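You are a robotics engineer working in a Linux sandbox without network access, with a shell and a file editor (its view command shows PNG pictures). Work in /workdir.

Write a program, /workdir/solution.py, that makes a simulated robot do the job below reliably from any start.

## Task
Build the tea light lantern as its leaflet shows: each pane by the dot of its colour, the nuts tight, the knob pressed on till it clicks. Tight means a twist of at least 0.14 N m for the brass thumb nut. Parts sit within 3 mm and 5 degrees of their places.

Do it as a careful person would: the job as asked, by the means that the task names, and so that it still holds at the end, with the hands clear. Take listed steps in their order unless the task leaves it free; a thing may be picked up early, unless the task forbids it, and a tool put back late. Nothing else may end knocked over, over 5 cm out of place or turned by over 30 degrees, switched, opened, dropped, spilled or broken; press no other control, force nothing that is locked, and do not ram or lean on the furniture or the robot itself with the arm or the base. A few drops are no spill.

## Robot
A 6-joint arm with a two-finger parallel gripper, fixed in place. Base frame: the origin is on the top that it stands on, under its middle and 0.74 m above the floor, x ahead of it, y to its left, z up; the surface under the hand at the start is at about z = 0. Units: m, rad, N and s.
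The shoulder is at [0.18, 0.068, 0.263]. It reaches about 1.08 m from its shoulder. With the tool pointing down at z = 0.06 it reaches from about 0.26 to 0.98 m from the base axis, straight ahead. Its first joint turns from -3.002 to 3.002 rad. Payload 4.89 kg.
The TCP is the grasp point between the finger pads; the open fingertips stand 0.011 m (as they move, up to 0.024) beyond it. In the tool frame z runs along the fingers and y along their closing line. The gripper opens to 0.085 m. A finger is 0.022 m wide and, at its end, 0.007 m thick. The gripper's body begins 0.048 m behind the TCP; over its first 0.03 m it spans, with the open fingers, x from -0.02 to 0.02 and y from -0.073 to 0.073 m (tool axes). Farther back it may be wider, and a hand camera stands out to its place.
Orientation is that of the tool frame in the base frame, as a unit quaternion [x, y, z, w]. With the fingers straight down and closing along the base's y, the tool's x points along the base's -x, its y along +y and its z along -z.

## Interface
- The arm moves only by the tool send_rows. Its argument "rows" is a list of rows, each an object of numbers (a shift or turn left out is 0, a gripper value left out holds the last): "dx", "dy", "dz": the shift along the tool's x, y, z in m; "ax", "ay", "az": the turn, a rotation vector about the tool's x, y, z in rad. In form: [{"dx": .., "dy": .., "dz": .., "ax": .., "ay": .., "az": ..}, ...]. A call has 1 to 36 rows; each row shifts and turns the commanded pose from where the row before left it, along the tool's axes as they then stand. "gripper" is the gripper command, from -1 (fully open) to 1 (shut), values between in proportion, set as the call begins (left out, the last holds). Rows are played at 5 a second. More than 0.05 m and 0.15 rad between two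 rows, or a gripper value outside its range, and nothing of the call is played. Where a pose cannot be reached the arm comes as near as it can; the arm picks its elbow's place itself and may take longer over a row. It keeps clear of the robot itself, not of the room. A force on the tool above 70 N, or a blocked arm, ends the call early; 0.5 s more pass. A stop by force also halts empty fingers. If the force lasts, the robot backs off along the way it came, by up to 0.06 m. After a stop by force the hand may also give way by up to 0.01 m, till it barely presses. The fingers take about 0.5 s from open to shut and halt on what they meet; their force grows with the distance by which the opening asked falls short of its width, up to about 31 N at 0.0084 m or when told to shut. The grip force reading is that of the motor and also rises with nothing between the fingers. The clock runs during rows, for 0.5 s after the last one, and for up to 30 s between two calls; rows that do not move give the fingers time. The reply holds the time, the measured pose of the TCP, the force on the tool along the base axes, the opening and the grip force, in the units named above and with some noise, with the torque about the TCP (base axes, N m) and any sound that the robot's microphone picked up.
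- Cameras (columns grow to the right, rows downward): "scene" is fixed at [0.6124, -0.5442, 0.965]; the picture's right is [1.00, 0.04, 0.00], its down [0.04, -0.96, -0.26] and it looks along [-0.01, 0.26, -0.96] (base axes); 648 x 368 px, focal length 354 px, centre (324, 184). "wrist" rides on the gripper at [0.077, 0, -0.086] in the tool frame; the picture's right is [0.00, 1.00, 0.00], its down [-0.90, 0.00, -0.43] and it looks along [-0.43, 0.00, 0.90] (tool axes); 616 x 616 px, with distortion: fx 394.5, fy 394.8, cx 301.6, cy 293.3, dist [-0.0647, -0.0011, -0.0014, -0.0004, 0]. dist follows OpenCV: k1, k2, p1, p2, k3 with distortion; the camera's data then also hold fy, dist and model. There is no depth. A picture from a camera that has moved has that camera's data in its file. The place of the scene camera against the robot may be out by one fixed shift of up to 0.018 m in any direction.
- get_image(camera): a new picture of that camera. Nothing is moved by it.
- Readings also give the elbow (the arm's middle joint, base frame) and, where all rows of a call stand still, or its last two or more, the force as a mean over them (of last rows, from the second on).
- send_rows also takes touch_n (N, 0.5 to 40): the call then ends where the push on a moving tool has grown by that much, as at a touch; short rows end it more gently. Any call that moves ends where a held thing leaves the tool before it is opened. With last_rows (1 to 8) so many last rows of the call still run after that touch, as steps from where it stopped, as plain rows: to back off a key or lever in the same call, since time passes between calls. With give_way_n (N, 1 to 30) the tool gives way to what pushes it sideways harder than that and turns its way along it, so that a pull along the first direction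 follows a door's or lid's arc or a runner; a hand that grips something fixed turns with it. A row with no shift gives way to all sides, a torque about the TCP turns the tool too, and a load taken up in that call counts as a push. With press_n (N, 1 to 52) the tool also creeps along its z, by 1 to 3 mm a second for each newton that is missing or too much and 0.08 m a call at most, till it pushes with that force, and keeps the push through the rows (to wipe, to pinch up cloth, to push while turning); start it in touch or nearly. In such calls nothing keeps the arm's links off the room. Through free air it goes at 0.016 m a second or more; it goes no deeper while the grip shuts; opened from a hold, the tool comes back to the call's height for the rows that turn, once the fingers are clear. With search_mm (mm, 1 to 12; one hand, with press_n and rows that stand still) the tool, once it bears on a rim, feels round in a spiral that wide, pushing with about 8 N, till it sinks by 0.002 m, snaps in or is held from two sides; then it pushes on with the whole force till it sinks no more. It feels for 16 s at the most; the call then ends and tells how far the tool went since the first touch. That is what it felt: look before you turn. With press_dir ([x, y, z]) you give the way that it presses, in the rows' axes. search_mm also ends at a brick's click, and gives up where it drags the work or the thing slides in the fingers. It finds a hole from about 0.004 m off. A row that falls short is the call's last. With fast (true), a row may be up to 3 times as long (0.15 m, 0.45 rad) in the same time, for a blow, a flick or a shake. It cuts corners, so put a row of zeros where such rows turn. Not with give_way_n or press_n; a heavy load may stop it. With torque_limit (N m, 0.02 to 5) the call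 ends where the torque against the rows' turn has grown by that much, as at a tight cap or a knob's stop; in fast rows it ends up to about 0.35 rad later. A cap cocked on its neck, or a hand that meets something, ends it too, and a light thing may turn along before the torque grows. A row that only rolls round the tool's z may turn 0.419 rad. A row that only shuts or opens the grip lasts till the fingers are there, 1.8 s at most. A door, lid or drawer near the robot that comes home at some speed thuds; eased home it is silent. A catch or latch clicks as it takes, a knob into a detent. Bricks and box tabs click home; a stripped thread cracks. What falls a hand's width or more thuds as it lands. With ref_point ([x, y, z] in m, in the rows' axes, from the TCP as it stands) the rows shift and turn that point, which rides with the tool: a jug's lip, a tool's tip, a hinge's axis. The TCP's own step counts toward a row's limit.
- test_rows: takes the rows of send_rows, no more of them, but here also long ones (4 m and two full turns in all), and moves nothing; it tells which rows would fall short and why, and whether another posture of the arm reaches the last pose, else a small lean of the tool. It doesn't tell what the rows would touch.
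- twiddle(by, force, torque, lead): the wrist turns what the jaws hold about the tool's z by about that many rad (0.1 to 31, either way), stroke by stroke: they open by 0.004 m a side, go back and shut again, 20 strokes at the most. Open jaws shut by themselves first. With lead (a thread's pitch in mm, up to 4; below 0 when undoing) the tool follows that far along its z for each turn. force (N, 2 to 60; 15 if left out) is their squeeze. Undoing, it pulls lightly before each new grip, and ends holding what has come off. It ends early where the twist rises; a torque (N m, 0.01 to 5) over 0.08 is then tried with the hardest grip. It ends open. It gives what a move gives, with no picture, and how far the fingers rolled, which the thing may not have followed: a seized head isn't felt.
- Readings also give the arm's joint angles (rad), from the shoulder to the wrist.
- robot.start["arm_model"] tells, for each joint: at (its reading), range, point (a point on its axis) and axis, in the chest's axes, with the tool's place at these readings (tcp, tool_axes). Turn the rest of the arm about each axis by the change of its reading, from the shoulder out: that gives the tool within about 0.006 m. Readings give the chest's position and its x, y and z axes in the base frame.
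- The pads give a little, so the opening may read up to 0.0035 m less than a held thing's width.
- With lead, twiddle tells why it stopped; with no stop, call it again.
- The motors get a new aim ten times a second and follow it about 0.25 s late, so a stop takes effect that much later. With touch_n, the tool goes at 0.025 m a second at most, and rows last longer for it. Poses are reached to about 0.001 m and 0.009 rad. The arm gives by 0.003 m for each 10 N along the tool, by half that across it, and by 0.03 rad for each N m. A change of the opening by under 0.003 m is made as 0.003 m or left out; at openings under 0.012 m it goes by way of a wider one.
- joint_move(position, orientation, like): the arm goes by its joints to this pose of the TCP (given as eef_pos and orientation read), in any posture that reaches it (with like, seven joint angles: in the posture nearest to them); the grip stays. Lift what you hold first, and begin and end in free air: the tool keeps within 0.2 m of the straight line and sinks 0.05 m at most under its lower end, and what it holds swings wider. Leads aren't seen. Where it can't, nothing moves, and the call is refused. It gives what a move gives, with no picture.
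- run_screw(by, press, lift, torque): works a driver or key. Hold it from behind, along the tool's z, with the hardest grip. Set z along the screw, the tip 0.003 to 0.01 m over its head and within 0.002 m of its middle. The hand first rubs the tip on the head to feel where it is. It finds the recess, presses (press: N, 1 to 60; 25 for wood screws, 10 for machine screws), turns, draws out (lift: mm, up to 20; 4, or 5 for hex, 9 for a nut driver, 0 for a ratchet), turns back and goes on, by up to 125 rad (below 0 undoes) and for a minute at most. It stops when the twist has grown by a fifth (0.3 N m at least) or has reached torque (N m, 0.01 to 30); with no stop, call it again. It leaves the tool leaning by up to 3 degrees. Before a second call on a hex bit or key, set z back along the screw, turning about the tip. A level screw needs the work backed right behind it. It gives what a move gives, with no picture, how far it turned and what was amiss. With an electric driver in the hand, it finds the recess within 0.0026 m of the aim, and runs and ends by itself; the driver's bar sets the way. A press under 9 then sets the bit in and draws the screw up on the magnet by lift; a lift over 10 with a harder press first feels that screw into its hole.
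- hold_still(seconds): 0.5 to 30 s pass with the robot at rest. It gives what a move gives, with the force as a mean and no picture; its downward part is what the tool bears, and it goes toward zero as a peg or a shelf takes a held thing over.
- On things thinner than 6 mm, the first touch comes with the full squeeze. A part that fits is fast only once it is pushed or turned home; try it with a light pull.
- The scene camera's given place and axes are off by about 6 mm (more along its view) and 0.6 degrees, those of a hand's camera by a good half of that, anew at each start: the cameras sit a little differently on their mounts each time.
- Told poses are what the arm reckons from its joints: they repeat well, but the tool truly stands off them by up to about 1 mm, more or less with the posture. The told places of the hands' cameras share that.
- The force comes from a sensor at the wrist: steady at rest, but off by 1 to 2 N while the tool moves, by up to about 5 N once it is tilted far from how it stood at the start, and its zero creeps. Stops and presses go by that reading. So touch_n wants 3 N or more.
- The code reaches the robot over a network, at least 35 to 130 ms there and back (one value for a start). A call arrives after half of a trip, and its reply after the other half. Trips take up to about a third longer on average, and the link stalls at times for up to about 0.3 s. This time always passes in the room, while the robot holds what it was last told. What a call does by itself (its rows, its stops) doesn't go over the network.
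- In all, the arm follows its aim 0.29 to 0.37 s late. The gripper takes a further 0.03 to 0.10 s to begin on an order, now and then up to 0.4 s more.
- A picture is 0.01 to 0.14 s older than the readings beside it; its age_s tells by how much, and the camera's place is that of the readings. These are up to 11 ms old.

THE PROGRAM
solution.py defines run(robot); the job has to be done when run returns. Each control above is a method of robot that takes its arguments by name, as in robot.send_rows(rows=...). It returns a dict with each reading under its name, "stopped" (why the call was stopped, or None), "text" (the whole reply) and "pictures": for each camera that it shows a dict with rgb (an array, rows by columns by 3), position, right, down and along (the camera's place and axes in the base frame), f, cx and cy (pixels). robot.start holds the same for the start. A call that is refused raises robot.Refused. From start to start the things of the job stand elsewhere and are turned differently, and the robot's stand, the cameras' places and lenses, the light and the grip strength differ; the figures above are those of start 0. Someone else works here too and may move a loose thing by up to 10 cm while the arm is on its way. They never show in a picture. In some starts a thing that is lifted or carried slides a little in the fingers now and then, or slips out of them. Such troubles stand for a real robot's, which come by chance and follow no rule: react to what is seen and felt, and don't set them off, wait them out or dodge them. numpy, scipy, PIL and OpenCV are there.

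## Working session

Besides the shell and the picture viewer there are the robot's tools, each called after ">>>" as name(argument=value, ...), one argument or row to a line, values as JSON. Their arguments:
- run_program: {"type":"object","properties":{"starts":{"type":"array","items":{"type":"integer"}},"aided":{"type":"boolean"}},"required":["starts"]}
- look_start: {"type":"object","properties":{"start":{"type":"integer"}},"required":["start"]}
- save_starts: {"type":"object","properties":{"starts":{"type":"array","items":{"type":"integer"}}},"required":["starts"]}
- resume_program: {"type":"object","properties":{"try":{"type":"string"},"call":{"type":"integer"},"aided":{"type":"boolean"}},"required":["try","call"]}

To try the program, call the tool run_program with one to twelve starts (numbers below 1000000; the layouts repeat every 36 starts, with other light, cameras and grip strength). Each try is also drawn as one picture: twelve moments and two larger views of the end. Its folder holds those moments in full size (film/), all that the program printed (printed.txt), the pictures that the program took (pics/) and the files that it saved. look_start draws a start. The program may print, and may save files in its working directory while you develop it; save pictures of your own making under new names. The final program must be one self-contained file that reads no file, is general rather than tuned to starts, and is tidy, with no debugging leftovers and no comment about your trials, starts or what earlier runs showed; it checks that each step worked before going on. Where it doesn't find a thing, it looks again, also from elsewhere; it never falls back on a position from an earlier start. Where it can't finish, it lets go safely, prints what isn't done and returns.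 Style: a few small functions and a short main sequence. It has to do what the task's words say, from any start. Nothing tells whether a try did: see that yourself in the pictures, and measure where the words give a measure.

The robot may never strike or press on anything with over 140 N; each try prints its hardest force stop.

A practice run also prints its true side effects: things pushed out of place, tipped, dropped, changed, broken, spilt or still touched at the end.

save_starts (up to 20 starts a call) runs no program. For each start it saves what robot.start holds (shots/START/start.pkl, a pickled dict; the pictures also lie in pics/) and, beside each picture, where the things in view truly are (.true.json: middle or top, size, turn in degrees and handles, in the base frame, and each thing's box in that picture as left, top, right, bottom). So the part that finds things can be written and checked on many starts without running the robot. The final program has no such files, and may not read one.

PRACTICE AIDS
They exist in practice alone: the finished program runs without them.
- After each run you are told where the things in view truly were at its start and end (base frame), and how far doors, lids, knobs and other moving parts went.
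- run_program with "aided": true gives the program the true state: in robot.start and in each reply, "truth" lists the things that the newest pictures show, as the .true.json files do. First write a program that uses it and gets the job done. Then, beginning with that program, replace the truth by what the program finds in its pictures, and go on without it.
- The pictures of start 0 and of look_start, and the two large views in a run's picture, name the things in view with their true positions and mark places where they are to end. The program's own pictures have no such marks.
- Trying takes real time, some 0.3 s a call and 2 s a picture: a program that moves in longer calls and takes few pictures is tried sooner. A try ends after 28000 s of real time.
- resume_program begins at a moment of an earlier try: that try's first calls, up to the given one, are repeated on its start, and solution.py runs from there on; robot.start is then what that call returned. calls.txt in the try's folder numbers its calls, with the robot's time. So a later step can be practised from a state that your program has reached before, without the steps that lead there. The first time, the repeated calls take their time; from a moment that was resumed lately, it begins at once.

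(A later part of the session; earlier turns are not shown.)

```bash
cd /workdir && cat src/a_geometry.py src/b_shapes.py src/c_arm.py
```

```text
"""Builds the tea light lantern of the leaflet with the wrist camera and the sense of touch.

Lengths are in millimetres, angles in radians and poses are 4 x 4 matrices in the base frame.
"""
import contextlib
import copy
import functools
import heapq
import itertools

import cv2
import numpy as np
from numpy.linalg import inv, norm
from scipy.optimize import least_squares
from scipy.spatial.transform import Rotation

PI = np.pi
DEG = PI / 180
UP = np.array([0.0, 0.0, 1.0])


class Trouble(Exception):
    """A step did not work out."""


# ---------------------------------------------------------------- poses

def pose(shift=(0, 0, 0), turn=(0, 0, 0)):
    matrix = np.eye(4)
    matrix[:3, :3] = cv2.Rodrigues(np.array(turn, float))[0]
    matrix[:3, 3] = shift
    return matrix


def flat(x=0.0, y=0.0, z=0.0, yaw=0.0):
    return pose((x, y, z), (0, 0, yaw))


def pointing(point, yaw, lean=0.0):
    """Tool pose with the fingers down, leant towards the heading; the camera trails behind."""
    return flat(*point, yaw) @ pose(turn=(0, PI - lean, 0))


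def raised(matrix, height):
    return flat(z=height) @ matrix


def apply(matrix, points):
    return np.asarray(points, float) @ matrix[:3, :3].T + matrix[:3, 3]


def turn_of(matrix):
    return Rotation.from_matrix(matrix[:3, :3]).as_rotvec()


def yaw_of(matrix):
    return np.arctan2(matrix[1, 0], matrix[0, 0])


def tilt_of(matrix):
    return np.arccos(np.clip(matrix[2, 2], -1, 1))


def wrap(angle):
    return (angle + PI) % (2 * PI) - PI


def unit(vectors):
    return vectors / (norm(vectors, axis=-1, keepdims=True) + 1e-12)


def heading(yaw):
    return np.array([np.cos(yaw), np.sin(yaw), 0.0])


def bearing(point):
    return np.arctan2(point[1], point[0])


def swing(start, end):
    """The shortest turn that takes one direction into another."""
    axis = np.cross(start, end)
    return unit(axis) * np.arctan2(norm(axis), start @ end)


def best_first(options, judge):
    """Yields the arguments of (cost, arguments) options by rising cost.

    The judge adds to a cost or rules the option out with None; it is asked only as far as that matters.
    """
    queue = sorted((cost, index, False) for index, (cost, _) in enumerate(options))
    while queue:
        cost, index, judged = heapq.heappop(queue)
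        if judged:
            yield options[index][1]
        elif (extra := judge(*options[index][1])) is not None:
            heapq.heappush(queue, (cost + extra, index, True))


# ---------------------------------------------------------------- shapes

def circle(radius, x=0, y=0, count=48):
    angles = np.arange(count) * 2 * PI / count
    return np.c_[x + radius * np.cos(angles), y + radius * np.sin(angles)]


def oblong(half_x, half_y, x=0, y=0):
    return np.array([(-1, -1), (1, -1), (1, 1), (-1, 1)]) * (half_x, half_y) + (x, y)


def edge_points(start, end, face, other_face):
    """Evenly spaced rows of point, direction and the normals of the two faces that meet there."""
    start, end, face, other_face = (np.reshape(array, (-1, 3)) for array in (start, end, face, other_face))
    ends = np.cumsum(norm(end - start, axis=1))
    stations = np.arange(0.9, ends[-1], 2.1)
    index = np.searchsorted(ends, stations)
    direction = unit(end - start)[index]
    points = end[index] - direction * (ends[index] - stations)[:, None]
    return np.hstack([points, direction, face[index], other_face[index]])


class Body:
    """An outline that is scaled along a profile of (scale, height) pairs."""

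    def __init__(self, outline, profile, x=0, y=0):
        self.centre, self.half = np.array([x, y]), np.abs(outline).max(0)
        self.round = len(outline) > 20
        self.profile = np.array(profile, float)
        rings = np.array([np.c_[outline * scale + (x, y), np.full(len(outline), z)]
                          for scale, z in [(0, profile[0][1]), *profile, (0, profile[-1][1])]])
        beside = np.roll(rings, -1, 1)
        faces = unit(np.cross(beside[1:] - rings[:-1], rings[1:] - beside[:-1]))
        self.edges = np.vstack([
            edge_points(rings[1:-1], beside[1:-1], faces[:-1], faces[1:]),
            edge_points(rings[1:-2], rings[2:-1], faces[1:-1], np.roll(faces, 1, 1)[1:-1])])

    def distance(self, points):
        """About how far the points lie outside; hollows count as filled."""
        offset, z = np.abs(points[..., :2] - self.centre), points[..., 2]
        nearest = np.full(z.shape, np.inf)
        for (scale0, z0), (scale1, z1) in zip(self.profile, self.profile[1:]):
            if z1 > z0:
                scale = np.interp(z, (z0, z1), (scale0, scale1))
                aside = (np.hypot(offset[..., 0], offset[..., 1]) - scale * self.half[0] if self.round else
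                         np.maximum(offset[..., 0] - scale * self.half[0], offset[..., 1] - scale * self.half[1]))
                nearest = np.minimum(nearest, np.maximum(aside, np.maximum(z0 - z, z - z1)))
        return nearest


def turned(*profile, x=0, y=0):
    return Body(circle(1), profile, x, y)


def prism(outline, bottom, top):
    return Body(np.array(outline, float), [(1, bottom), (1, top)])


def mark(outline, z, normal=UP):
    """The edges of a hole or a dot in a level face; they show towards the normal."""
    points = np.c_[outline, np.full(len(outline), z)]
    normals = np.broadcast_to(normal, points.shape)
    return edge_points(points, np.roll(points, -1, 0), normals, normals * 0)


class Shape:
    """A kind of part, standing on its origin. It looks the same again after a turn by its period.

    Its grip is its width between the pads, the height of the fingertips on it and the least height of their corners.
    """

    def __init__(self, name, colour, bodies, marks=(), period=0.0, grip=None):
        self.name, self.colour, self.bodies, self.period, self.grip = name, colour, bodies, period, grip
        self.part, self.tilt, self.rest, self.contrast = self, 0, flat(), 1.0
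        self.edges = np.vstack([body.edges for body in bodies] + list(marks))
        self.radius = norm(self.edges[:, :2], axis=1).max()
        self.height = bodies[0].profile[:, 1].max()
        steps = np.linspace(-0.75, 0.75, 5)
        points = np.array(list(itertools.product(steps, steps, (0.3, 0.5, 0.7)))) * abs(bodies[0].edges[:, :3]).max(0)
        self.inside = points[bodies[0].distance(points) < 0]

    def distance(self, points):
        return np.min([body.distance(points) for body in self.bodies], axis=0)

    def outline(self, eye):
        """Points and directions of the edges that face an eye."""
        point, direction, face, other_face = np.split(self.edges, 4, axis=1)
        front, other_front = (((eye - point) * normal).sum(1) > 0 for normal in (face, other_face))
        sharp = (face * other_face).sum(1) < 0.8
        shown = (front != other_front) | (sharp & front)
        return point[shown], direction[shown]


class Tipped(Shape):
    """A part that has tipped over towards its x by some degrees. It is gripped at its waist, a height on its axis."""

    def __init__(self, part, tilt, waist, width, colour=None):
        bodies = [prism(oblong(10, 10), 0, POST.height)] if part is POST else part.bodies
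        super().__init__(part.name, colour or part.colour, bodies,
                         period=0 if tilt == 180 else PI if part in (POST, *PANES) else 2 * PI)
        edges = self.edges if part is POST else part.edges
        turn = pose(turn=(0, tilt * DEG, 0)) @ flat(z=-waist, yaw=PI / 2 * (part in PANES))
        self.part, self.tilt, self.waist = part, tilt, waist
        self.contrast = 0.87 if 0 < tilt < 180 else 1.0  # a part on its side shows fainter edges
        self.rest = raised(turn, -apply(turn, edges[:, :3])[:, 2].min())
        self.edges = (edges.reshape(-1, 3) @ turn[:3, :3].T).reshape(-1, 12) + np.r_[self.rest[:3, 3], np.zeros(9)]
        self.radius, self.height = norm(self.edges[:, :2], axis=1).max(), self.edges[:, 2].max()
        self.inside = apply(self.rest, self.inside)
        self.grip = (width, apply(self.rest, UP * waist)[2] - 4.5, 1.5)

    def distance(self, points):
        return super().distance(apply(inv(self.rest), points))


def detail(body, edges):
    """Some edges that are looked for on their own, with the body that may hide them."""
    shape = Shape("detail", None, [body])
    shape.edges = edges
    return shape


ROD, ROD_TOP, PLATE_TOP, FRAME_TOP, DOT = 48, 112, 20, 105, 62
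CORNERS = [(ROD, ROD), (-ROD, ROD), (-ROD, -ROD), (ROD, -ROD)]
SIDES = [(1, 0), (0, 1), (-1, 0), (0, -1)]
PANE_COLOURS = ("red", "yellow", "green", "blue")

BASE = Shape("base", "slate", period=PI / 2,
             bodies=[prism(oblong(72, 72), 0, PLATE_TOP)]
             + [turned((2.8, PLATE_TOP), (2.8, ROD_TOP - 1), (2, ROD_TOP), x=x, y=y) for x, y in CORNERS],
             marks=[mark(circle(6.5, DOT * x, DOT * y, 16), PLATE_TOP) for x, y in SIDES]
             + [mark(oblong(11.2, 11.2, x, y), PLATE_TOP) for x, y in CORNERS] + [mark(circle(29.2), PLATE_TOP)])
COASTER = Shape("coaster", "cork", [turned((28, 0), (28, 13), (23, 13), (23, 8))], grip=(56, 6.5, 1.5))
HOLDER = Shape("holder", "brass", [turned((22, 0), (22, 13), (20.5, 13), (20.5, 2))], grip=(44, 6.5, 1.5))
TEA_LIGHT = Shape("tea light", "wax", [turned((19, 0), (19, 20)), turned((1, 20), (1, 28))], grip=(38, 12, 8))
TEA_LIGHT.inside[:, 2] = TEA_LIGHT.height  # only its top shows the wax
POST = Shape("post", "walnut", period=2 * PI, grip=(20, 50, 46), marks=[mark(circle(3.6, count=16), 78)],
             bodies=[prism([(-10, -10), (-2.25, -10), (-2.25, -4.8), (2.25, -4.8), (2.25, -10), (10, -10), (10, 10),
                            (-10, 10), (-10, 2.25), (-4.8, 2.25), (-4.8, -2.25), (-10, -2.25)], 0, 78)])
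PANES = [Shape(colour + " pane", colour, [prism(oblong(42, 1.5), 0, 72)], period=PI, grip=(3, 41, 37))
         for colour in PANE_COLOURS]
FRAME = Shape("frame", "walnut", [prism(oblong(61, 61), 0, 10)], period=PI / 2, grip=(30, 1.5, 1.5),
              marks=[mark(circle(32.5), 10)] + [mark(circle(3.9, x, y, 16), 10) for x, y in CORNERS])
NUT = Shape("nut", "brass", [turned((7, 0), (7, 7), (11, 7.7), (11, 16), (8, 18))], grip=(22, 5, 1.5),
            marks=[mark(circle(3.4, count=16), 0, -UP)])
COWL = Shape("cowl", "copper", [turned((31.3, 0), (31.3, 6.5), (37, 6.5), (37, 7.5), (14, 22), (14, 40), (12.5, 42),
                                       (3, 42), (3, 50))], grip=(28, 24, 22))
KNOB = Shape("knob", "walnut", [turned((8, 0), (8, 9), (10.8, 10.6), (12, 16.5), (11, 22), (7, 25.7))], grip=(24, 8, 3),
             marks=[mark(circle(3.4, count=16), 0, -UP)])
RACK = Shape("a pane's share of the rack", "cork", [prism(oblong(52, 19), 0, 20)])

# A pane's lower corner, seen edge on; and what tells a cup's top from its bottom: the foot of its wall, or its wick.
PANE_CORNER = detail(PANES[0].bodies[0], np.array([(-42.0, 0, 0, 0, 1, 0, -1, 0, 0, 0, 0, -1)]))
INWARDS = np.c_[-circle(1), np.zeros(48)]
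TOPS = {COASTER: detail(turned((28, 0), (28, 8.5)), mark(circle(23), 8.5, INWARDS)),
        HOLDER: detail(turned((22, 0), (22, 2)), mark(circle(20.5), 2, INWARDS)),
        TEA_LIGHT: detail(TEA_LIGHT.bodies[0], TEA_LIGHT.bodies[1].edges)}

LYING_POST, POST_BY_ENDS = Tipped(POST, 90, 39, 20), Tipped(POST, 90, 39, 78)
FLAT_PANES = [Tipped(pane, 90, 36, 84, pane.colour.replace("blue", "deep blue")) for pane in PANES]
WHEELS = [Tipped(cup, 90, 6.5, cup.grip[0]) for cup in (COASTER, HOLDER)]
FALLEN = [LYING_POST, *FLAT_PANES, *WHEELS, *[Tipped(NUT, tilt, 12, 22) for tilt in (70, 90, 180)],
          *[Tipped(KNOB, tilt, 16.5, 24) for tilt in (73, 80, 87, 180)],
          *[Tipped(cup, 180, 6.5, cup.grip[0]) for cup in (COASTER, HOLDER)],
          *[Tipped(TEA_LIGHT, tilt, 10, 38, "tin") for tilt in (90, 156)]]


class Thing:
    """A shape at a pose."""

    def __init__(self, shape, place):
        self.shape, self.pose = shape, place

    def distance(self, points):
        return self.shape.distance(apply(inv(self.pose), points))

    def middle(self):
        return apply(self.pose, UP * self.shape.height / 2)


class Lantern(Shape):
    """The base with all that has been built on it."""

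    def __init__(self):
        super().__init__("lantern", BASE.colour, BASE.bodies, period=BASE.period)
        self.edges, self.parts = BASE.edges, []

    def add(self, shape, seat):
        self.parts.append(Thing(shape, seat))
        if shape in (FRAME, COWL):
            self.edges = np.vstack([self.edges, shape.edges + np.r_[seat[:3, 3], np.zeros(9)]])

    def distance(self, points):
        return np.min([part.distance(points) for part in [BASE, *self.parts]], axis=0)

    def top(self):
        return max([ROD_TOP] + [part.pose[2, 3] + part.shape.height for part in self.parts])


def block(corners, x_from, x_to, spacing):
    """Points all through a four-cornered figure in the tool's y and z that is drawn out along its x."""
    a, b, c, d = np.array(corners, float)
    xs, across, along = (np.linspace(0, 1, int(length / spacing) + 2)
                         for length in (x_to - x_from, norm(b - a), norm(d - a)))
    figure = [(a + (b - a) * u) * (1 - v) + (d + (c - d) * u) * v for u in across for v in along]
    return np.array([(x_from + (x_to - x_from) * x, *point) for x in xs for point in figure])


@functools.cache
def fingers(gap):
    """The convex pieces of the fingers and the palm as points in the tool frame."""
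    half, tip = gap / 2, fingertip(gap)
    finger = [block([(half, tip), (half + 8, tip), (half + 8, tip - 38), (half, tip - 38)], -11, 11, 5),
              block([(half + 8, tip - 4), (half + 15, tip - 9), (half + 17, tip - 47), (half, tip - 38)], -11, 11, 6),
              block([(half, tip - 39), (half + 36, tip - 47), (half / 2 + 54, -72), (14, -62)], -19, 19, 8)]
    return finger + [piece * (1, -1, 1) for piece in finger] + [block(oblong(40, 20, 0, -72), -20, 20, 8)]


HAND_BODY = np.vstack([block(oblong(42, 50, 0, -138), -42, 42, 20), block(oblong(22, 25, 0, -104), 56, 106, 12),
                       block(oblong(22, 23, 0, -92), -76, -38, 12)])


def fingertip(gap):
    """How far the fingertips stand beyond the grasp point."""
    return np.interp(gap, (0, 30, 60, 85), (24, 24, 19.3, 11))


# ---------------------------------------------------------------- arm

FIRST_AXIS, SHOULDER_Z, WRIST_SIDE, WRIST_LINK, WRIST_TO_TCP, STRETCH = 60, 263, 134, 100, 242, 812
ROLL_LIMIT = 3.0
FULL_GAP = 85
HOUSING = 55 * unit(np.array(list(itertools.product((-1, 0, 1), repeat=3))))


def wrist_axes(tool):
    """The first joint, the middle of the wrist and the directions of the two links that lead up to it."""
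    wrist = tool[:3, 3] - WRIST_TO_TCP * tool[:3, 2]
    offset = wrist[:2] - (FIRST_AXIS, 0)
    first = bearing(offset) - np.arcsin(min(1, WRIST_SIDE / norm(offset)))
    side = heading(first + PI / 2)
    return first, wrist, side, unit(np.cross(tool[:3, 2], side))


def posture(tool):
    """The first joint, the last joint and the reach to spare at a tool pose."""
    first, wrist, side, link = wrist_axes(tool)
    roll = np.arctan2(np.cross(link, -tool[:3, 0]) @ tool[:3, 2], link @ -tool[:3, 0])
    return first, roll, STRETCH - norm(wrist - (FIRST_AXIS, 0, SHOULDER_Z) - WRIST_SIDE * side - WRIST_LINK * link)


def hand_points(tool, gap):
    """Points of the fingers, the hand and the housings of the wrist at a tool pose."""
    _, wrist, side, link = wrist_axes(tool)
    housings = wrist - np.array([(0, 0), (50, 0), (WRIST_LINK, 0), (WRIST_LINK, 65), (WRIST_LINK, 130)]) @ (link, side)
    return np.vstack([apply(tool, np.vstack([*fingers(min(FULL_GAP, round(gap))), HAND_BODY])), *(housings[:, None] + HOUSING)])


def reachable(tool):
    _, roll, spare = posture(tool)
    return abs(roll) < ROLL_LIMIT and spare > 0


def between(start, end, step, turn_step):
    """Poses along a straight line, rolling the way round that the last joint allows."""
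    lean = swing(start[:3, 2], end[:3, 2])
    roll = yaw_of(inv(pose(turn=lean) @ start) @ end)
    (first0, roll0, _), (first1, roll1, _) = posture(start), posture(end)
    roll += 2 * PI * round((roll1 - roll0 - wrap(first1 - first0) - roll) / (2 * PI))
    shift = end[:3, 3] - start[:3, 3]
    count = int(max(1, np.ceil(norm(shift) / step), np.ceil(np.hypot(norm(lean), roll) / turn_step)))
    poses = []
    for part in np.arange(1, count + 1) / count:
        poses.append(pose(turn=lean * part) @ start @ flat(yaw=roll * part))
        poses[-1][:3, 3] = start[:3, 3] + shift * part
    return poses


class Arm:
    """Moves the tool and keeps the latest readings."""

    def __init__(self, robot):
        self.robot = robot
        self.sounds, self.asked = "", FULL_GAP
        self.act(robot.start)

    def read(self, reply):
        self.reply = reply
        self.pose = pose(np.array(reply["eef_pos"]) * 1000, Rotation.from_quat(reply["orientation"]).as_rotvec())
        self.gap = reply["finger_gap"] * 1000
        self.sounds += "".join(line for line in reply["text"].splitlines() if line.startswith("heard"))
        return reply

    def act(self, reply):
        """Takes over from a call that has left the tool where it saw fit."""
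        self.read(reply)
        self.aim = self.pose
        return reply

    def rows(self, goals, step, turn_step):
        rows, last = [], self.aim
        for goal in goals:
            for target in between(last, goal, step, turn_step):
                change = inv(last) @ target
                values = np.r_[change[:3, 3] / 1000, turn_of(change)]
                rows.append(dict(zip(("dx", "dy", "dz", "ax", "ay", "az"), values.tolist())))
                last = target
        return rows

    def can_pass(self, *goals):
        return "would fall short" not in self.robot.test_rows(rows=self.rows(goals, 150, 0.7)[:36])["text"]

    def move(self, *goals, step=40, turn_step=0.14, **options):
        """Goes through the goals in straight lines; tells whether it got to the last one."""
        rows = self.rows(goals, step, turn_step)
        for first in range(0, len(rows), 36):
            reply = self.read(self.robot.send_rows(rows=rows[first:first + 36], **options))
            if reply["stopped"] or "out of reach" in reply["text"]:
                self.aim = self.pose
                return False
        self.aim = goals[-1]
        return True

    def settle(self):
        """Takes out what the tool stands off its aim by more than the drive's own grain."""
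        goal = self.aim
        for _ in range(3):
            shift = self.pose[:3, 3] - goal[:3, 3]
            turn = turn_of(self.pose @ inv(goal))
            shift, turn = shift * (abs(shift) > 0.65), turn * (abs(turn) > 0.006)
            if not shift.any() and not turn.any():
                break
            self.aim = pose(turn=turn) @ goal
            self.aim[:3, 3] = goal[:3, 3] + shift
            if not self.move(goal):
                break

    def grip(self, gap):
        """Sets the opening and waits till the fingers are there or press on something."""
        self.asked = float(np.clip(gap, 0, FULL_GAP))
        self.read(self.robot.send_rows(rows=[{"dz": 0.0}], gripper=1 - 2 * self.asked / FULL_GAP))
        if abs(self.gap - self.asked) > 2 and self.reply["grasp_force"] < 10:
            self.read(self.robot.hold_still(seconds=1.0))

    def empty(self):
        """Whether nothing keeps the fingers from the opening asked."""
        return self.gap < self.asked + (0.25 if self.reply["grasp_force"] > 0.8 else 1.2)
```

```bash
cd /workdir && cat src/d_vision.py
```

```text
# ---------------------------------------------------------------- pictures

def camera_pose(picture):
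    told = np.eye(4)
    told[:3, :3] = Rotation.from_matrix(np.c_[picture["right"], picture["down"], picture["along"]]).as_matrix()
    told[:3, 3] = np.array(picture["position"]) * 1000
    return told


class View:
    """One picture of the wrist camera, taken from a tool pose with the camera at its seat on the hand."""

    def __init__(self, picture, tool, seat, gap, wood):
        self.tool, self.pose = tool, tool @ seat
        self.focus = np.array([picture["f"], picture.get("fy", picture["f"])])
        self.middle = np.array([picture["cx"], picture["cy"]])
        self.lens = picture.get("dist", np.zeros(5))
        self.image = cv2.GaussianBlur(picture["rgb"].astype(np.float32), (0, 0), 0.7)
        logs = np.log(self.image + 8)
        self.tones = np.dstack([logs.mean(2), -np.diff(logs)]) - wood.astype(np.float32)
        self.masks = {}
        along_x, along_y = (cv2.Sobel(logs, cv2.CV_32F, *order) / 8 for order in ((1, 0), (0, 1)))
        xx, yy, xy = (along_x ** 2).sum(2), (along_y ** 2).sum(2), (along_x * along_y).sum(2)
        self.grain = np.dstack([xx - yy, 2 * xy]) / (xx + yy + 0.002)[..., None]
        self.open = np.ones(self.image.shape[:2], np.uint8)
        for piece in fingers(round(gap) + 2):
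            cv2.fillConvexPoly(self.open, cv2.convexHull(self.project(piece, inv(seat)).astype(np.int32)), 0)
        self.open = cv2.erode(self.open, np.ones((7, 7)), borderValue=0)
        self.rgb = picture["rgb"]  # dev

    def mask(self, colour):
        if colour not in self.masks:
            (hue_from, hue_to), (pale, strong), (dark, bright) = COLOURS[colour]
            light, red, yellow = cv2.split(self.tones)
            strength, hue = cv2.cartToPolar(red, yellow, angleInDegrees=True)
            self.masks[colour] = np.uint8(((hue - hue_from) % 360 <= hue_to - hue_from) & (pale <= strength)
                                          & (strength < strong) & (dark < light) & (light < bright))
        return self.masks[colour]

    def table_only(self):
        """A light copy that keeps no more than where the bare table shows."""
        light = copy.copy(self)
        light.masks, light.image, light.tones, light.grain = {"table": self.mask("table")}, None, None, None
        return light

    def project(self, points, to_camera=None):
        local = apply(inv(self.pose) if to_camera is None else to_camera, points)
        x, y = (np.clip(local[..., k] / np.maximum(local[..., 2], 1), -1.5, 1.5) for k in (0, 1))
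        k1, k2, p1, p2, k3 = self.lens
        square = x * x + y * y
        gain = 1 + square * (k1 + square * (k2 + square * k3))
        return np.stack([x * gain + 2 * p1 * x * y + p2 * (square + 2 * x * x),
                         y * gain + 2 * p2 * x * y + p1 * (square + 2 * y * y)], -1) * self.focus + self.middle

    def shows(self, pixels):
        return sample(self.open, pixels, cv2.INTER_NEAREST) > 0

    def edges(self, shape, place, others=(), most=600):
        """The edges of a shape that nothing hides, in the shape's own frame; of those that crowd, the nearest."""
        eye = (inv(place) @ self.pose)[:3, 3]
        points, directions = shape.outline(eye)
        distances = norm(points - eye, axis=1)
        order = np.argsort(distances)
        cells = self.project(apply(place, points[order])) // (2 * self.focus[0] / distances.mean())
        kept = np.sort(order[np.unique(cells @ (1, 10000), return_index=True)[1]])
        points, directions = (array[kept[::len(kept) // most + 1]] for array in (points, directions))
        rays = points[:, None] + unit(eye - points)[:, None] * (np.arange(1, 42) ** 1.3)[:, None]
        free = self.shows(self.project(apply(place, points))) & (shape.distance(rays).min(1) > -0.15)
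        rays = apply(place, rays)
        for other in others:
            near = free & (norm(rays[..., :2] - other.pose[:2, 3], axis=2).min(1) < other.shape.radius + 30)
            if near.any():
                free[near] = other.distance(rays[near]).min(1) > 0.8
        return points[free], directions[free]

    def normals(self, points, directions):
        pixels = self.project(points)
        return pixels, unit(self.project(points + 0.1 * directions) - pixels)[:, ::-1] * (1, -1)

    def agreement(self, pixels, normals):
        """How well the picture's edges run across the normals at these pixels, from -1 to 1."""
        grain = sample(self.grain, pixels)
        return grain[..., 0] * (normals[:, 0] ** 2 - normals[:, 1] ** 2) + grain[..., 1] * 2 * normals.prod(1)

    def snap(self, pixels, normals, reach):
        """Moves each pixel along its normal onto the clearest edge; tells also which found one."""
        steps = np.arange(-reach - 1, reach + 1.1, 0.5)
        lines = pixels[:, None] + normals[:, None] * steps[:, None]
        beside = normals[:, None, ::-1] * (1, -1)
        profile = sum(sample(self.image, lines + k * beside, cv2.INTER_CUBIC) for k in (-1, 0, 1)) / 3
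        slope, steps = norm(profile[:, 2:] - profile[:, :-2], axis=2), steps[1:-1]
        peaks = (slope[:, 1:-1] >= slope[:, 2:]) & (slope[:, 1:-1] >= slope[:, :-2]) & (slope[:, 1:-1] > 3)
        best = np.argmax(peaks * (slope ** 0.5 * np.exp(-0.5 * (steps / reach) ** 2))[:, 1:-1], axis=1) + 1
        left, top, right = (slope[np.arange(len(best)), best + k] for k in (-1, 0, 1))
        offset = steps[best] + 0.25 * (left - right) / np.minimum(left - 2 * top + right, -1e-6)
        return pixels + normals * offset[:, None], peaks.any(1)


def sample(image, pixels, method=cv2.INTER_LINEAR):
    shape = pixels.shape[:-1]
    if not pixels.size:
        return np.zeros(shape + image.shape[2:])
    values = cv2.remap(image, pixels.reshape(-1, shape[-1], 2).astype(np.float32), None, method)
    return values.reshape(shape + image.shape[2:])


def match(views, shape, place, reach, turns=(0.0,), others=(), axes=None):
    """The pose at which a shape's edges fit best, and how well they do.

    The shape is slid along the x and y of the axes and turned about their z; by default they lie level.
    """
    axes = flat(*place[:3, 3]) if axes is None else axes
    steps = np.linspace(-reach, reach, 2 * min(16, int(reach * 1.6)) + 1)
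    shifts = np.array(list(itertools.product(steps, steps)))
    best, best_score = place, -1.0
    for turn in turns:
        trial = axes @ flat(yaw=turn) @ inv(axes) @ place
        total, count = np.zeros(len(shifts)), 30
        for view in views:
            points, directions = view.edges(shape, trial, others, 150)
            points = apply(trial, points)
            pixels, normals = view.normals(points, directions @ trial[:3, :3].T)
            drift = np.array([view.project(points + axis) - pixels for axis in axes[:3, :2].T])
            total += view.agreement(pixels + np.tensordot(shifts, drift, 1), normals).sum(1)
            count += len(points)
        if total.max() / count > best_score:
            best, best_score = pose(axes[:3, :2] @ shifts[total.argmax()]) @ trial, total.max() / count
    return best, best_score


def fit_edges(views, shape, to_camera, changes, spread, others, reaches):
    """The small changes that lay a shape's edges onto the pictures' edges.

    to_camera(changes, view) is the shape's pose in that camera; spread tells how large each change may be.
    """
    for reach in reaches:
        pairs = []
        for view in views:
            place = view.pose @ to_camera(changes, view)
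            points, directions = view.edges(shape, place, others)
            pixels, normals = view.normals(apply(place, points), directions @ place[:3, :3].T)
            pixels, found = view.snap(pixels, normals, reach)
            pairs.append((view, points[found], pixels[found], normals[found]))

        def misses(values):
            across = np.concatenate([((view.project(points, to_camera(values, view)) - pixels) * normals).sum(1)
                                     for view, points, pixels, normals in pairs])
            scale = max(0.4, reach / 5)
            return np.r_[np.sign(across) * np.sqrt(np.log1p((across / scale) ** 2)), values / spread]

        changes = least_squares(misses, changes, x_scale=spread, max_nfev=12).x
    return changes


def refine(views, shape, place, spread, others=(), axes=None, reaches=(3, 2, 1.5)):
    """Fits a pose to a fraction of a pixel; spread bounds the shifts along the axes and the turns about them."""
    axes = place if axes is None else axes
    free = np.nonzero(spread)[0]

    def moved(changes):
        values = np.zeros(6)
        values[free] = changes
        return axes @ pose(values[:3], values[3:]) @ inv(axes) @ place

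    return moved(fit_edges(views, shape, lambda changes, view: inv(view.pose) @ moved(changes),
                           np.zeros(len(free)), np.array(spread)[free], others, reaches))


class Imprint:
    """The edges of a thing just where one picture shows them, to be looked for in later pictures."""

    def __init__(self, view, shape, place):
        points, directions = view.edges(shape, place)
        to_camera = inv(view.pose) @ place
        pixels, normals = view.normals(apply(place, points), directions @ place[:3, :3].T)
        snapped, found = view.snap(pixels, normals, 2.5)
        found &= view.agreement(snapped, normals) > 0.25
        shifts = (snapped - pixels) / view.focus * apply(to_camera, points)[:, 2:]
        self.points, self.directions = (points + shifts @ to_camera[:2, :3])[found], directions[found]

    def outline(self, eye):
        return self.points, self.directions

    def distance(self, points):
        return np.ones(points.shape[:-1])


def follow(view, imprint, hold):
    """Where a held thing is now, after any slide or swivel between the pads, and how well it fits there.

    Of the changes that explain the picture, a small one and one straight down are preferred.
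    """
    place, closing = view.tool @ hold, view.tool[:3, 1]
    pads = flat(*apply(view.tool, (0, 0, 15)), bearing(closing) + PI / 2) @ pose(turn=(PI / 2, 0, 0))
    points, directions = view.edges(imprint, place, most=120)
    slides = np.array(list(itertools.product(np.arange(-10, 10.1, 0.5), np.arange(-18, 6.1, 0.75))))
    shifts, unlikely = slides @ pads[:3, :2].T, abs(slides) @ (0.025, 0.004)
    best, best_score = place, -1.0
    for turn in np.arange(-12, 12.1, 0.75) * DEG:
        trial = pads @ flat(yaw=turn) @ inv(pads) @ place
        _, normals = view.normals(apply(trial, points), directions @ trial[:3, :3].T)
        scores = view.agreement(view.project(apply(trial, points) + shifts[:, None]), normals).mean(1)
        scores -= unlikely + 0.5 * abs(turn)
        if scores.max() > best_score:
            best, best_score = pose(shifts[scores.argmax()]) @ trial, scores.max()
    place = refine([view], imprint, best, (0.04, 0.3, 0.1, 0.003, 0.003, 0.004), axes=pads)
    return inv(view.tool) @ place, best_score


def calibrate(views, base):
    """Fits the base and the camera's seat on the hand to pictures from all round the base."""
    def to_camera(changes, view):
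        return inv(view.pose @ pose(changes[:3], changes[3:6])) @ base @ pose(changes[6:9], changes[9:])

    def misses(changes):
        return np.r_[np.ravel([view.project(plate, to_camera(changes, view)) - pixels
                               for view, pixels in zip(views, seen)]), changes / spread]

    spread = np.array([5, 5, 5, 0.02, 0.02, 0.02, 10, 10, 0.3, 0.001, 0.001, 0.1])
    plate = np.c_[CORNERS, np.full(4, PLATE_TOP)]
    seen = [view.project(apply(match([view], BASE, base, 32, np.arange(-6, 7, 1.5) * DEG)[0], plate)) for view in views]
    rough = least_squares(misses, np.zeros(12), x_scale=spread, loss="cauchy", f_scale=4).x
    changes = fit_edges(views, BASE, to_camera, rough, spread, (), (8, 5, 3, 2, 1.5))
    return pose(changes[:3], changes[3:6]), base @ pose(changes[6:9], changes[9:])


# ---------------------------------------------------------------- finding things

# Hue in degrees, saturation and brightness of each material, all taken against the table's wood.
COLOURS = {"table": ((-180, 180), (0, 0.075), (-1.2, 0.7)),
           "slate": ((-140, -100), (0.25, 0.55), (-2.0, -0.2)),
           "wax": ((-150, -105), (0.13, 0.255), (-0.1, 2)),
           "tin": ((-140, -105), (0.23, 0.4), (-0.25, 2)),
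           "cork": ((36, 62), (0.14, 0.32), (-0.8, 0.3)),
           "walnut": ((-60, 36), (0.11, 0.42), (-3, -0.25)),
           "copper": ((15, 45), (0.33, 1.0), (-3, 2)),
           "brass": ((66, 115), (0.25, 3), (-3, 2)),
           "red": ((-35, 36), (0.38, 3), (-3, 2)),
           "yellow": ((68, 98), (0.25, 3), (-3, 2)),
           "green": ((98, 205), (0.22, 3), (-3, 0)),
           "blue": ((-116, -55), (0.22, 3), (-3, 0)),
           "deep blue": ((-140, -110), (0.6, 3), (-3, 0))}
DOT_TONES = {"red": (0.75, -0.2), "yellow": (0.06, 0.75), "green": (-0.65, 0.25), "blue": (-0.57, -0.8)}
WOOD = np.array([4.85, 0.12, 0.27])
MAP_SPAN, MAP_CELL = 1300, 10.0


def colour_share(views, colour, points):
    """At each point, the share of the pictures showing it that have this colour there, and their number."""
    hits = count = np.zeros(points.shape[:-1], np.float32)
    for view in views:
        pixels = view.project(points)
        shown = view.shows(pixels)
        hits, count = hits + sample(view.mask(colour), pixels) * shown, count + shown
    return hits / np.maximum(count, 1), count


def open_table(views, things):
    """A map of the table as far as it shows bare or bears known things, with the gaps that small things leave."""
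    steps = np.arange(-MAP_SPAN, MAP_SPAN, MAP_CELL)
    grid = np.dstack([*np.meshgrid(steps, steps), np.zeros((len(steps),) * 2)])
    bare = colour_share(views, "table", grid)[0] > 0.3
    for thing in things:
        bare |= norm(grid[..., :2] - thing.pose[:2, 3], axis=2) < thing.shape.radius
    for operation, size in ((cv2.MORPH_OPEN, 3), (cv2.MORPH_CLOSE, 15)):
        bare = cv2.morphologyEx(np.uint8(bare), operation, cv2.getStructuringElement(cv2.MORPH_ELLIPSE, (size, size)))
    return bare


def spots(views, shape, centre, span, level):
    """Yields the likeliest places for a shape, going by its colour alone."""
    steps = np.arange(-span - shape.radius, span + shape.radius, 2.5)
    grid = np.dstack([*np.meshgrid(centre[0] + steps, centre[1] + steps), np.full((len(steps),) * 2, level)])
    heights = {max(shape.height * 0.9, shape.height - 9), shape.height * 0.45}
    filled = np.prod([colour_share(views, shape.colour, grid + UP * z)[0] for z in heights], axis=0)
    size = shape.radius / 2.5 * (0.3 if shape in (*PANES, LYING_POST) else 0.5)
    peaks = cv2.GaussianBlur(filled, (0, 0), size) - cv2.GaussianBlur(filled, (0, 0), size * 2)
    while peaks.max() > 0.025:
        peak = grid[np.unravel_index(peaks.argmax(), peaks.shape)]
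        near = norm(grid - peak, axis=2) < shape.radius * 1.3
        spot = np.average(grid[near], 0, np.maximum(peaks[near] - 0.5 * peaks.max(), 0))
        peaks[norm(grid - spot, axis=2) < shape.radius * 1.5] = 0
        yield spot


def facing(views, point, most=3):
    """The pictures that show a point best."""
    showing = [view for view in views if view.shows(view.project(point + np.c_[oblong(8, 8), np.zeros(4)])).all()]
    return sorted(showing, key=lambda view: norm(view.pose[:3, 3] - point))[:most]


def search(views, shape, place, reach, others=()):
    """The best fit of a shape near a place, however it is turned, and how well it fits."""
    turns = np.arange(0, PI / 2 if shape is POST else shape.period, 3.5 / shape.radius) if shape.period else (0,)
    place, _ = match(views, shape, place, reach, turns, others)
    return locate(views, shape, place, others)


def locate(views, shape, place, others=(), reach=5):
    """The exact pose of a shape that stands about at a place, and how well it fits there. A pane leans in its slot."""
    turns = np.arange(-3, 4) / shape.radius if shape.period else (0,)
    trials = [place]
    if shape in PANES:
        slot = flat(*apply(place, 7 * UP), yaw_of(place)) @ pose(turn=(0, -np.arcsin(place[2, 0]), 0))
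        trials = [slot @ pose(turn=(lean * DEG, 0, 0)) @ flat(z=-7) for lean in (-6, -3, 0, 3, 6)]
    place, _ = max((match(views, shape, trial, reach, turns, others) for trial in trials), key=lambda fit: fit[1])
    place = refine(views, shape, place, (3, 3, 0, 0.03 * (shape in PANES), 0, 0.1 * bool(shape.period)), others)
    if shape is POST:
        place = max((place @ flat(yaw=k * PI / 2) for k in range(4)), key=lambda turn: grooves_show(views, turn))
    return match(views, shape, place, 0, others=others)


def locate_aslant(views, shape, place, others):
    """The pose of a shape that may have fallen with one side propped up, and how well it fits there."""
    trials = [place]
    for turn in np.vstack([circle(degrees * DEG, count=6 + degrees // 4) for degrees in (7, 15, 24, 34, 45)]):
        trial = place @ pose(UP * shape.height / 2, (*turn, 0)) @ flat(z=-shape.height / 2)
        lowest = apply(trial, shape.edges[:, :3])[:, 2].min()
        trials += [raised(trial, level - lowest) for level in {max(0, place[2, 3] + rise) for rise in range(-21, 15, 7)}]
    turns = np.arange(-2, 3) * 5 * DEG if shape.period else (0,)
    fits = [match(views, shape, trial, 0.6 * shape.radius, turns, others) for trial in trials]
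    places = [refine(views, shape, place, (3, 3, 4, 0.1, 0.1, 0.05 * bool(shape.period)), others, reaches=(8, 6, 4, 3, 2))
              for place, _ in sorted(fits, key=lambda fit: -fit[1])[:3]]
    return max((match(views, shape, place, 0, others=others) for place in places), key=lambda fit: fit[1])


def right_way_up(views, thing, others):
    """A cup fills its place either way up; gives it the way that the pictures show."""
    def evidence(place):
        edges = [(view, *view.edges(TOPS[part], place, others)) for view in views]
        return sum((view.agreement(*view.normals(apply(place, points), directions @ place[:3, :3].T)) - 0.3).sum()
                   for view, points, directions in edges)

    part, place = thing.shape.part, thing.pose @ thing.shape.rest
    if part not in TOPS:
        return thing
    upwards, downwards = sorted((place, place @ pose(UP * part.height, (PI, 0, 0))), key=tilt_of)
    on_side = tilt_of(upwards) > 60 * DEG
    if on_side == (part is TEA_LIGHT):
        place = max(upwards, downwards, key=evidence)
    elif part is TEA_LIGHT:
        place = upwards if has_colour(views, part, upwards) else downwards
    shape = min((shape for shape in [part, *FALLEN] if shape.part is part),
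                key=lambda shape: abs(shape.tilt * DEG - tilt_of(place)))
    return Thing(shape, min((place @ flat(yaw=k * DEG) @ inv(shape.rest) for k in range(360)), key=tilt_of))


def grooves_show(views, place):
    """How much the two places on a post's top where its grooves should be differ from the wood beside them."""
    notch, wood = oblong(0.8, 0.8, -7.3), np.vstack([oblong(0.8, 0.8, -7, y) for y in (-5.3, 5.3)])
    return sum(norm(tone([view], side, notch, POST.height) - tone([view], side, wood, POST.height))
               for view in views for side in (place, place @ flat(yaw=PI / 2)))


def has_colour(views, shape, place):
    """Whether the pictures show a shape's colour at a pose; for a pane, more of it than of any other pane's."""
    shares = {colour: colour_share(views, colour, apply(place, shape.inside))[0].mean()
              for colour in (PANE_COLOURS if shape in PANES else [shape.colour])}
    return shares[shape.colour] == max(shares.values()) > (0.15 if shape in PANES else 0.4)


def tone(views, place, outline, z):
    """The typical colour along a level outline."""
    points = apply(place, np.c_[outline, np.full(len(outline), z)])
    return np.median(np.vstack([sample(view.tones, view.project(points)) for view in views]), axis=0)


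def nearest_turn(place, before, period):
    """A pose turned by whole periods to be most like an earlier one."""
    return place @ flat(yaw=-round(yaw_of(inv(before) @ place) / period) * period)
```

```bash
cd /workdir && cat src/e_bench.py
```

```text
# ---------------------------------------------------------------- the bench

# The loose parts: how many there are of each and how high they stand before the work begins.
KIT = {FRAME: (1, 12), COWL: (1, 0), POST: (4, 0), **{pane: (1, 6) for pane in PANES},
       HOLDER: (1, 0), COASTER: (1, 0), TEA_LIGHT: (1, 0), NUT: (4, 0), KNOB: (1, 0)}
GOOD_FIT, FAIR_FIT, POOR_FIT = 0.42, 0.33, 0.24
HEADROOM, TALLEST, WORK_AREA = 28, 290, 560


class Bench:
    """The arm, its camera and what they know of the things on the table."""

    def __init__(self, robot):
        self.robot, self.arm = robot, Arm(robot)
        self.told_seat = inv(self.arm.pose) @ camera_pose(robot.start["pictures"]["wrist"])
        self.seat, self.wood = self.told_seat, WOOD
        self.lantern = Thing(Lantern(), flat(z=-1000))
        self.loose, self.racks, self.dots = [], {}, {}
        self.overview, self.bumps, self.inspected, self.faults = [], [], [], []
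        self.held = self.hold = self.imprint = self.map = None
        self.origin = flat()

    def things(self, but=None):
        return [thing for thing in [self.lantern, *self.loose, *self.racks.values()] if thing is not but]

    def lacking(self, part):
        """How many of a part are neither built in nor known on the table."""
        return KIT[part][0] - sum(thing.shape.part is part for thing in self.loose + self.lantern.shape.parts)

    def put(self, thing, place):
        """Notes where a loose thing is; a pane that stands in the rack tells where that is."""
        thing.pose = place
        if thing not in self.loose:
            self.loose.append(thing)
        if thing.shape in PANES and abs(place[2, 3] - KIT[thing.shape][1]) < 3:
            self.racks[thing.shape] = Thing(RACK, flat(*place[:2, 3], 0, yaw_of(place)))

    def forget(self, thing):
        """Gives up a loose thing's place; it may turn up anywhere now."""
        self.loose.remove(thing)
        self.inspected = []

    def look(self):
        reply = self.robot.get_image(camera="wrist")
        picture = reply["pictures"]["wrist"]
        view = View(picture, camera_pose(picture) @ inv(self.told_seat), self.seat, self.arm.gap, self.wood)
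        if self.held:
            self.held.pose = view.tool @ self.hold
        snap(self, view, reply)  # dev
        return view

    def move(self, *goals, **options):
        """Moves the tool and tells whether it arrived; notices when a held thing is lost on the way."""
        arrived = self.arm.move(*goals, **options)
        if not arrived: note("    stop", self.arm.pose[:3, 3], "gap", self.arm.gap, self.arm.reply["stopped"], self.arm.sounds[-30:])  # dev
        if self.held and (self.arm.empty() or "left the tool" in (self.arm.reply["stopped"] or "")):
            lost, self.held = self.held, None
            self.forget(lost)
            note("SLIP", lost.shape.name, "at", (self.arm.pose @ self.hold - self.origin)[:3, 3], self.arm.asked, self.arm.gap, self.arm.reply["grasp_force"])  # dev
            raise Trouble(f"the {lost.shape.name} slipped out of the fingers")
        return arrived

    def safe_height(self, way):
        """How high the tool has to be for the hand and its load to clear everything along a way."""
        load = apply(self.hold, self.held.shape.edges[:, :3]) if self.held else np.zeros((0, 3))
        poses = [way[0]] + [tool for start, end in zip(way, way[1:]) for tool in between(start, end, 2000, 0.3)]
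        depths = [tool[2, 3] - np.vstack([hand_points(tool, 0), hand_points(tool, FULL_GAP), apply(tool, load)])[:, 2].min()
                  for tool in poses]
        return self.lantern.shape.top() + HEADROOM + max(depths)

    def route(self, goal):
        """Waypoints to a pose over the top of everything, or None where the arm cannot go there."""
        start = self.arm.aim
        if not reachable(goal):
            return None
        if norm(goal[:2, 3] - start[:2, 3]) < 15 and norm(turn_of(inv(goal) @ start)) < 0.15:
            return [goal] if self.arm.can_pass(goal) else None
        turn = wrap(bearing(goal[:2, 3]) - bearing(start[:2, 3]))
        middle = bearing(start[:2, 3]) + turn / 2
        for detour in ([], [pointing(heading(middle) * 520 + UP * max(start[2, 3], goal[2, 3]), middle)],
                       [flat(yaw=turn / 3) @ start], [flat(yaw=-turn / 3) @ goal],
                       [flat(yaw=turn / 3) @ start, pointing(heading(middle) * 560, middle)]):
            height = self.safe_height([start, *detour, goal])
            way = [raised(tool, max(0, height - tool[2, 3])) for tool in (start, *detour, goal)] + [goal]
            if self.arm.can_pass(*way):
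                return way
        return None

    def travel(self, goal):
        """Goes to a pose over the top of everything; tells whether the arm could."""
        way = self.route(goal)
        arrived = way is not None and self.move(*way)
        if way and self.arm.reply["stopped"]:
            raise Trouble("the hand met something on its way")
        return arrived

    def over_table(self, points):
        """Whether all the points lie over the open table, where nothing tall stands."""
        return self.map is None or sample(self.map, (points[:, :2] + MAP_SPAN) / MAP_CELL, cv2.INTER_NEAREST).all()

    def look_at(self, point, distance, yaw, leans=(-15, 0, -30, 15, 30)):
        """A picture with a point a little above its middle, from the first lean that is safe and within reach."""
        for farther, lean in itertools.product((1, 1.3, 1.7) if distance < 350 else (1,), leans):
            tool = pointing((0, 0, 0), yaw, lean * DEG)
            tool[:3, 3] = point - apply(tool @ self.seat, np.array((0, -0.12, 1)) * distance * farther)
            tool = raised(tool, max(0, self.safe_height([tool]) - tool[2, 3]))
            hand = hand_points(tool, FULL_GAP)
            if self.over_table(hand[hand[:, 2] < TALLEST]) and self.travel(tool):
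                return self.look()
        note("    no view of", point, distance, yaw)  # dev
        return None

    def find_base(self, guess):
        """Looks for the base, beginning at a bearing and going on to both sides."""
        for turn in (0, 25, -25, 55, -55, 90, -90, 125, -125):
            yaw = guess + turn * DEG
            if not self.travel(pointing(heading(yaw) * 480 + UP * 380, yaw)):
                continue
            view = self.look()
            for spot in itertools.islice(spots([view], BASE, heading(yaw) * 650, 500, 0), 2):
                place, score = search([view], self.lantern.shape, flat(*spot), 25)
                if FAIR_FIT < score < 0.55 and (closer := self.look_at(spot, 380, bearing(spot))):
                    place, score = search([closer], self.lantern.shape, place, 25)
                note("base", place[:2, 3], score)  # dev
                if score > (GOOD_FIT if self.dots else 0.55):
                    return place
        raise Trouble("the base was not found")

    def study_base(self):
        """Looks at the base from all round: that gives the camera's seat, the wood's tone and the dots."""
        top = apply(self.lantern.pose, UP * PLATE_TOP)
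        ways = [(0, -15), (-75, 10), (-160, -15), (60, 10), (130, -15)]
        views = [self.look_at(top, 285, bearing(top) + yaw * DEG, (lean, 0, -25)) for yaw, lean in ways]
        views = [view for view in views if view]
        if len(views) < 3:
            raise Trouble("the base could not be seen from all round")
        correction, place = calibrate(views, self.lantern.pose)
        for view in views:
            view.pose = view.tool @ self.seat @ correction
        note("seat", correction[:3, 3], turn_of(correction) * 1000, place[:3, 3], yaw_of(place) / DEG, [match([view], BASE, place, 0)[1] for view in views])  # dev
        if min(match([view], BASE, place, 0)[1] for view in views) < 0.5:
            raise Trouble("the base could not be measured")
        self.seat, self.lantern.pose = self.seat @ correction, flat(*place[:3, 3], yaw_of(place))
        change = tone(views, place, np.vstack([circle(radius) for radius in (115, 135, 155)]), 0)
        for view in views:
            view.tones -= change
        self.wood, self.overview = self.wood + change, [view.table_only() for view in views]
        tones = np.array([tone(views, place, circle(3, DOT * x, DOT * y, 8), PLATE_TOP)[1:] for x, y in SIDES])
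        order = min(itertools.permutations(DOT_TONES), key=lambda names: norm(tones - [DOT_TONES[n] for n in names]))
        self.dots = {colour: side for side, colour in enumerate(order)}

    def locate_lantern(self, view):
        """Measures where the lantern stands now; looks for it where it has been moved."""
        before = self.lantern.pose
        place, score = locate([view], self.lantern.shape, before, self.loose, 5)
        note("  lantern", (inv(before) @ place)[:3, 3], yaw_of(inv(before) @ place) / DEG, score)  # dev
        if score > POOR_FIT:
            self.lantern.pose = place
            return
        show(view, self.lantern.shape, place)  # dev
        self.lantern.pose = nearest_turn(self.find_base(bearing(before[:2, 3])), before, BASE.period)
        raise Trouble("the lantern had been moved")

    def survey(self, shift=0):
        """Pictures of the whole work area."""
        yaw, distance = bearing(self.lantern.pose[:2, 3]), norm(self.lantern.pose[:2, 3])
        stations = [(distance + 130, -150, 10), (distance / 2 + 170, -150, -10), (290, -130, -25),
                    (290, 130, -25), (distance / 2 + 170, 150, -10), (distance + 130, 150, 10)]
        views = [self.look_at(heading(yaw) * (ahead - shift) + heading(yaw + PI / 2) * (aside - shift), 450, yaw,
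                              (lean, lean - 15, lean + 15)) for ahead, aside, lean in stations]
        views = [view for view in views if view]
        self.overview[5:11] = [view.table_only() for view in views]
        return views

    def look_round(self, point, distance, turns):
        """Pictures of a place from several sides, as far round as the arm gets."""
        views = []
        for turn, lean in turns:
            tries = (self.look_at(point, distance, bearing(point) + turn * share, (lean, -10, -25, 20, 35))
                     for share in (1, 0.6, 0.3))
            views += itertools.islice(filter(None, tries), 1)
        self.overview[11:] = self.overview[11:][-5:] + [view.table_only() for view in views]
        return views

    def levels(self):
        """The heights at which a dropped thing may come to rest."""
        tops = {COASTER: (8.5, 13), HOLDER: (2, 13), FRAME: (10,)}
        return [0, PLATE_TOP] + [part.pose[2, 3] + z for part in self.lantern.shape.parts for z in tops.get(part.shape, ())]

    def has_footing(self, point):
        """Whether a thing could stand at a point: low over the table, or on the lantern."""
        return self.over_table(point[None]) if point[2] <= PLATE_TOP else self.lantern.distance(point - 4 * UP) < 9

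    def is_new(self, point):
        """Whether a point belongs to no known thing."""
        return (all(thing.distance(point) > 0 for thing in self.things())
                and all(thing.distance([*point[:2], thing.middle()[2]]) > 3 for thing in self.loose))

    def candidates(self, views, shapes, levels, centre, span):
        """The new things of these shapes that the pictures may show, each with its fit; the best comes first."""
        found = []
        for shape, level in {(shape, level) for shape in shapes for level in (KIT[shape.part][1], *levels)}:
            leads = (spot for spot in spots(views, shape, centre, span, level)
                     if norm((spot - self.lantern.pose[:3, 3])[:2]) < WORK_AREA and self.has_footing(spot)
                     and self.is_new(spot + UP * shape.height / 2))
            for spot in itertools.islice(leads, self.lacking(shape.part) + 2):
                if nearest := facing(views, spot + UP * shape.height / 2):
                    place, score = search(nearest, shape, flat(*spot), max(10, shape.radius / 2), self.things())
                    if score > POOR_FIT and has_colour(nearest, shape, place):
                        found.append((score / shape.contrast, Thing(shape, place)))
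        found.sort(key=lambda pair: -pair[0])
        note("candidates", *["%s t%d %s %.2f;" % (t.shape.name, t.shape.tilt, t.pose[:3, 3].round(), s) for s, t in found[:24]])  # dev
        return found

    def accept(self, candidates):
        for score, thing in candidates:
            if score > GOOD_FIT and self.lacking(thing.shape.part) and self.is_new(thing.middle()):
                note("accept", thing.shape.name, thing.shape.tilt, thing.pose[:3, 3], yaw_of(thing.pose) / DEG, score)  # dev
                self.put(thing, thing.pose)

    def missing(self):
        """The parts that are neither built in nor known on the table, in every way that they may lie."""
        return [shape for shape in [*KIT, *FALLEN] if self.lacking(shape.part)]

    def inspect(self, point, before, far_views=()):
        """Looks closely at a place for a missing part.

        Where no picture tells its ends apart, a part on its side has its foot towards where it was before.
        """
        self.inspected.append(point)
        views = self.look_round(point, 220, [(-1.6, 10), (0, -10), (1.2, 10)])
        views += facing(far_views, point, 2) if len(views) < 2 else []
        candidates = self.candidates(views, self.missing(), (6, 12, *self.levels()), point, 60)
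        for thing in {thing.shape: thing for _, thing in reversed(candidates)}.values():
            if thing.shape.part not in (NUT, KNOB):
                place, score = locate_aslant(views, thing.shape, thing.pose, self.things())
                note("  aslant", thing.shape.name, thing.shape.tilt, place[:3, 3], tilt_of(place) / DEG, score)  # dev
                candidates.append((score - 0.04, Thing(thing.shape, place)))
        for _, thing in candidates:
            if thing.shape in (LYING_POST, *WHEELS):
                thing.pose = nearest_turn(thing.pose, flat(yaw=bearing(thing.pose[:2, 3] - before[:2])), PI)
        self.accept((score, right_way_up(views, thing, self.things()))
                    for score, thing in sorted(candidates, key=lambda pair: -pair[0]))

    def seek(self, views):
        """Follows up what may be a missing part in pictures from afar."""
        self.map = open_table(self.overview, self.things())
        for _, thing in self.candidates(views, self.missing(), self.levels(), self.lantern.pose[:3, 3], WORK_AREA)[:12]:
            point = thing.middle()
            if self.lacking(thing.shape.part) and self.is_new(point) and all(
                    norm((point - seen)[:2]) > 25 for seen in self.inspected):
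                self.inspect(point, self.origin[:3, 3], views)

    def take_stock(self):
        """Finds the parts as they have been laid out."""
        views = self.survey()
        for shape in KIT:
            self.accept(self.candidates(views, [shape], (), self.lantern.pose[:3, 3], WORK_AREA))
        self.seek(views)

    def recognise(self, views, thing, reach):
        """Measures a loose thing anew; forgets it where the pictures do not show it at its place."""
        place, score = locate(views, thing.shape, thing.pose, self.things(but=thing), reach)
        note("  see", thing.shape.name, (inv(thing.pose) @ place)[:3, 3], turn_of(inv(thing.pose) @ place) / DEG, score, colour_share(views, thing.shape.colour, apply(place, thing.shape.inside))[0].mean())  # dev
        show(views[0], thing.shape, place)  # dev
        if score / thing.shape.contrast > (FAIR_FIT if has_colour(views, thing.shape, place) else GOOD_FIT + 0.03):
            self.put(thing, place)
            return True
        self.forget(thing)
        return False

    def review(self, point):
        """Looks at a place from two sides, and brings up to date what is known of the things round it."""
        point = np.array([*point[:2], 20])
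        views = self.look_round(point, 340, [(-0.6, -10), (0.6, -10)])
        for thing in list(self.loose):
            if norm(thing.middle() - point) < 150 and len(facing(views, thing.middle())) == 2:
                self.recognise(views, thing, 8)
        self.seek(views)

    def find(self, part, seat):
        """A loose one of a part: one that has dropped onto its seat, else the nearest, and one that stands if any does."""
        stray = Thing(part, self.lantern.pose @ seat)
        if self.lacking(part):
            views = self.look_round(stray.middle(), 260, [(-0.6, 0), (0.6, 0)])
            if has_colour(views, part, stray.pose):
                self.loose.append(stray)
                self.recognise(views, stray, 4)
        for shift in (0, 80, -80, None):
            known = [thing for thing in self.loose if thing.shape.part is part]
            if known:
                return min(known, key=lambda thing: (thing.shape.tilt, norm(thing.middle() - stray.middle())))
            if shift is not None:
                self.seek(self.survey(shift))
        raise Trouble(f"no {part.name} was found")
```

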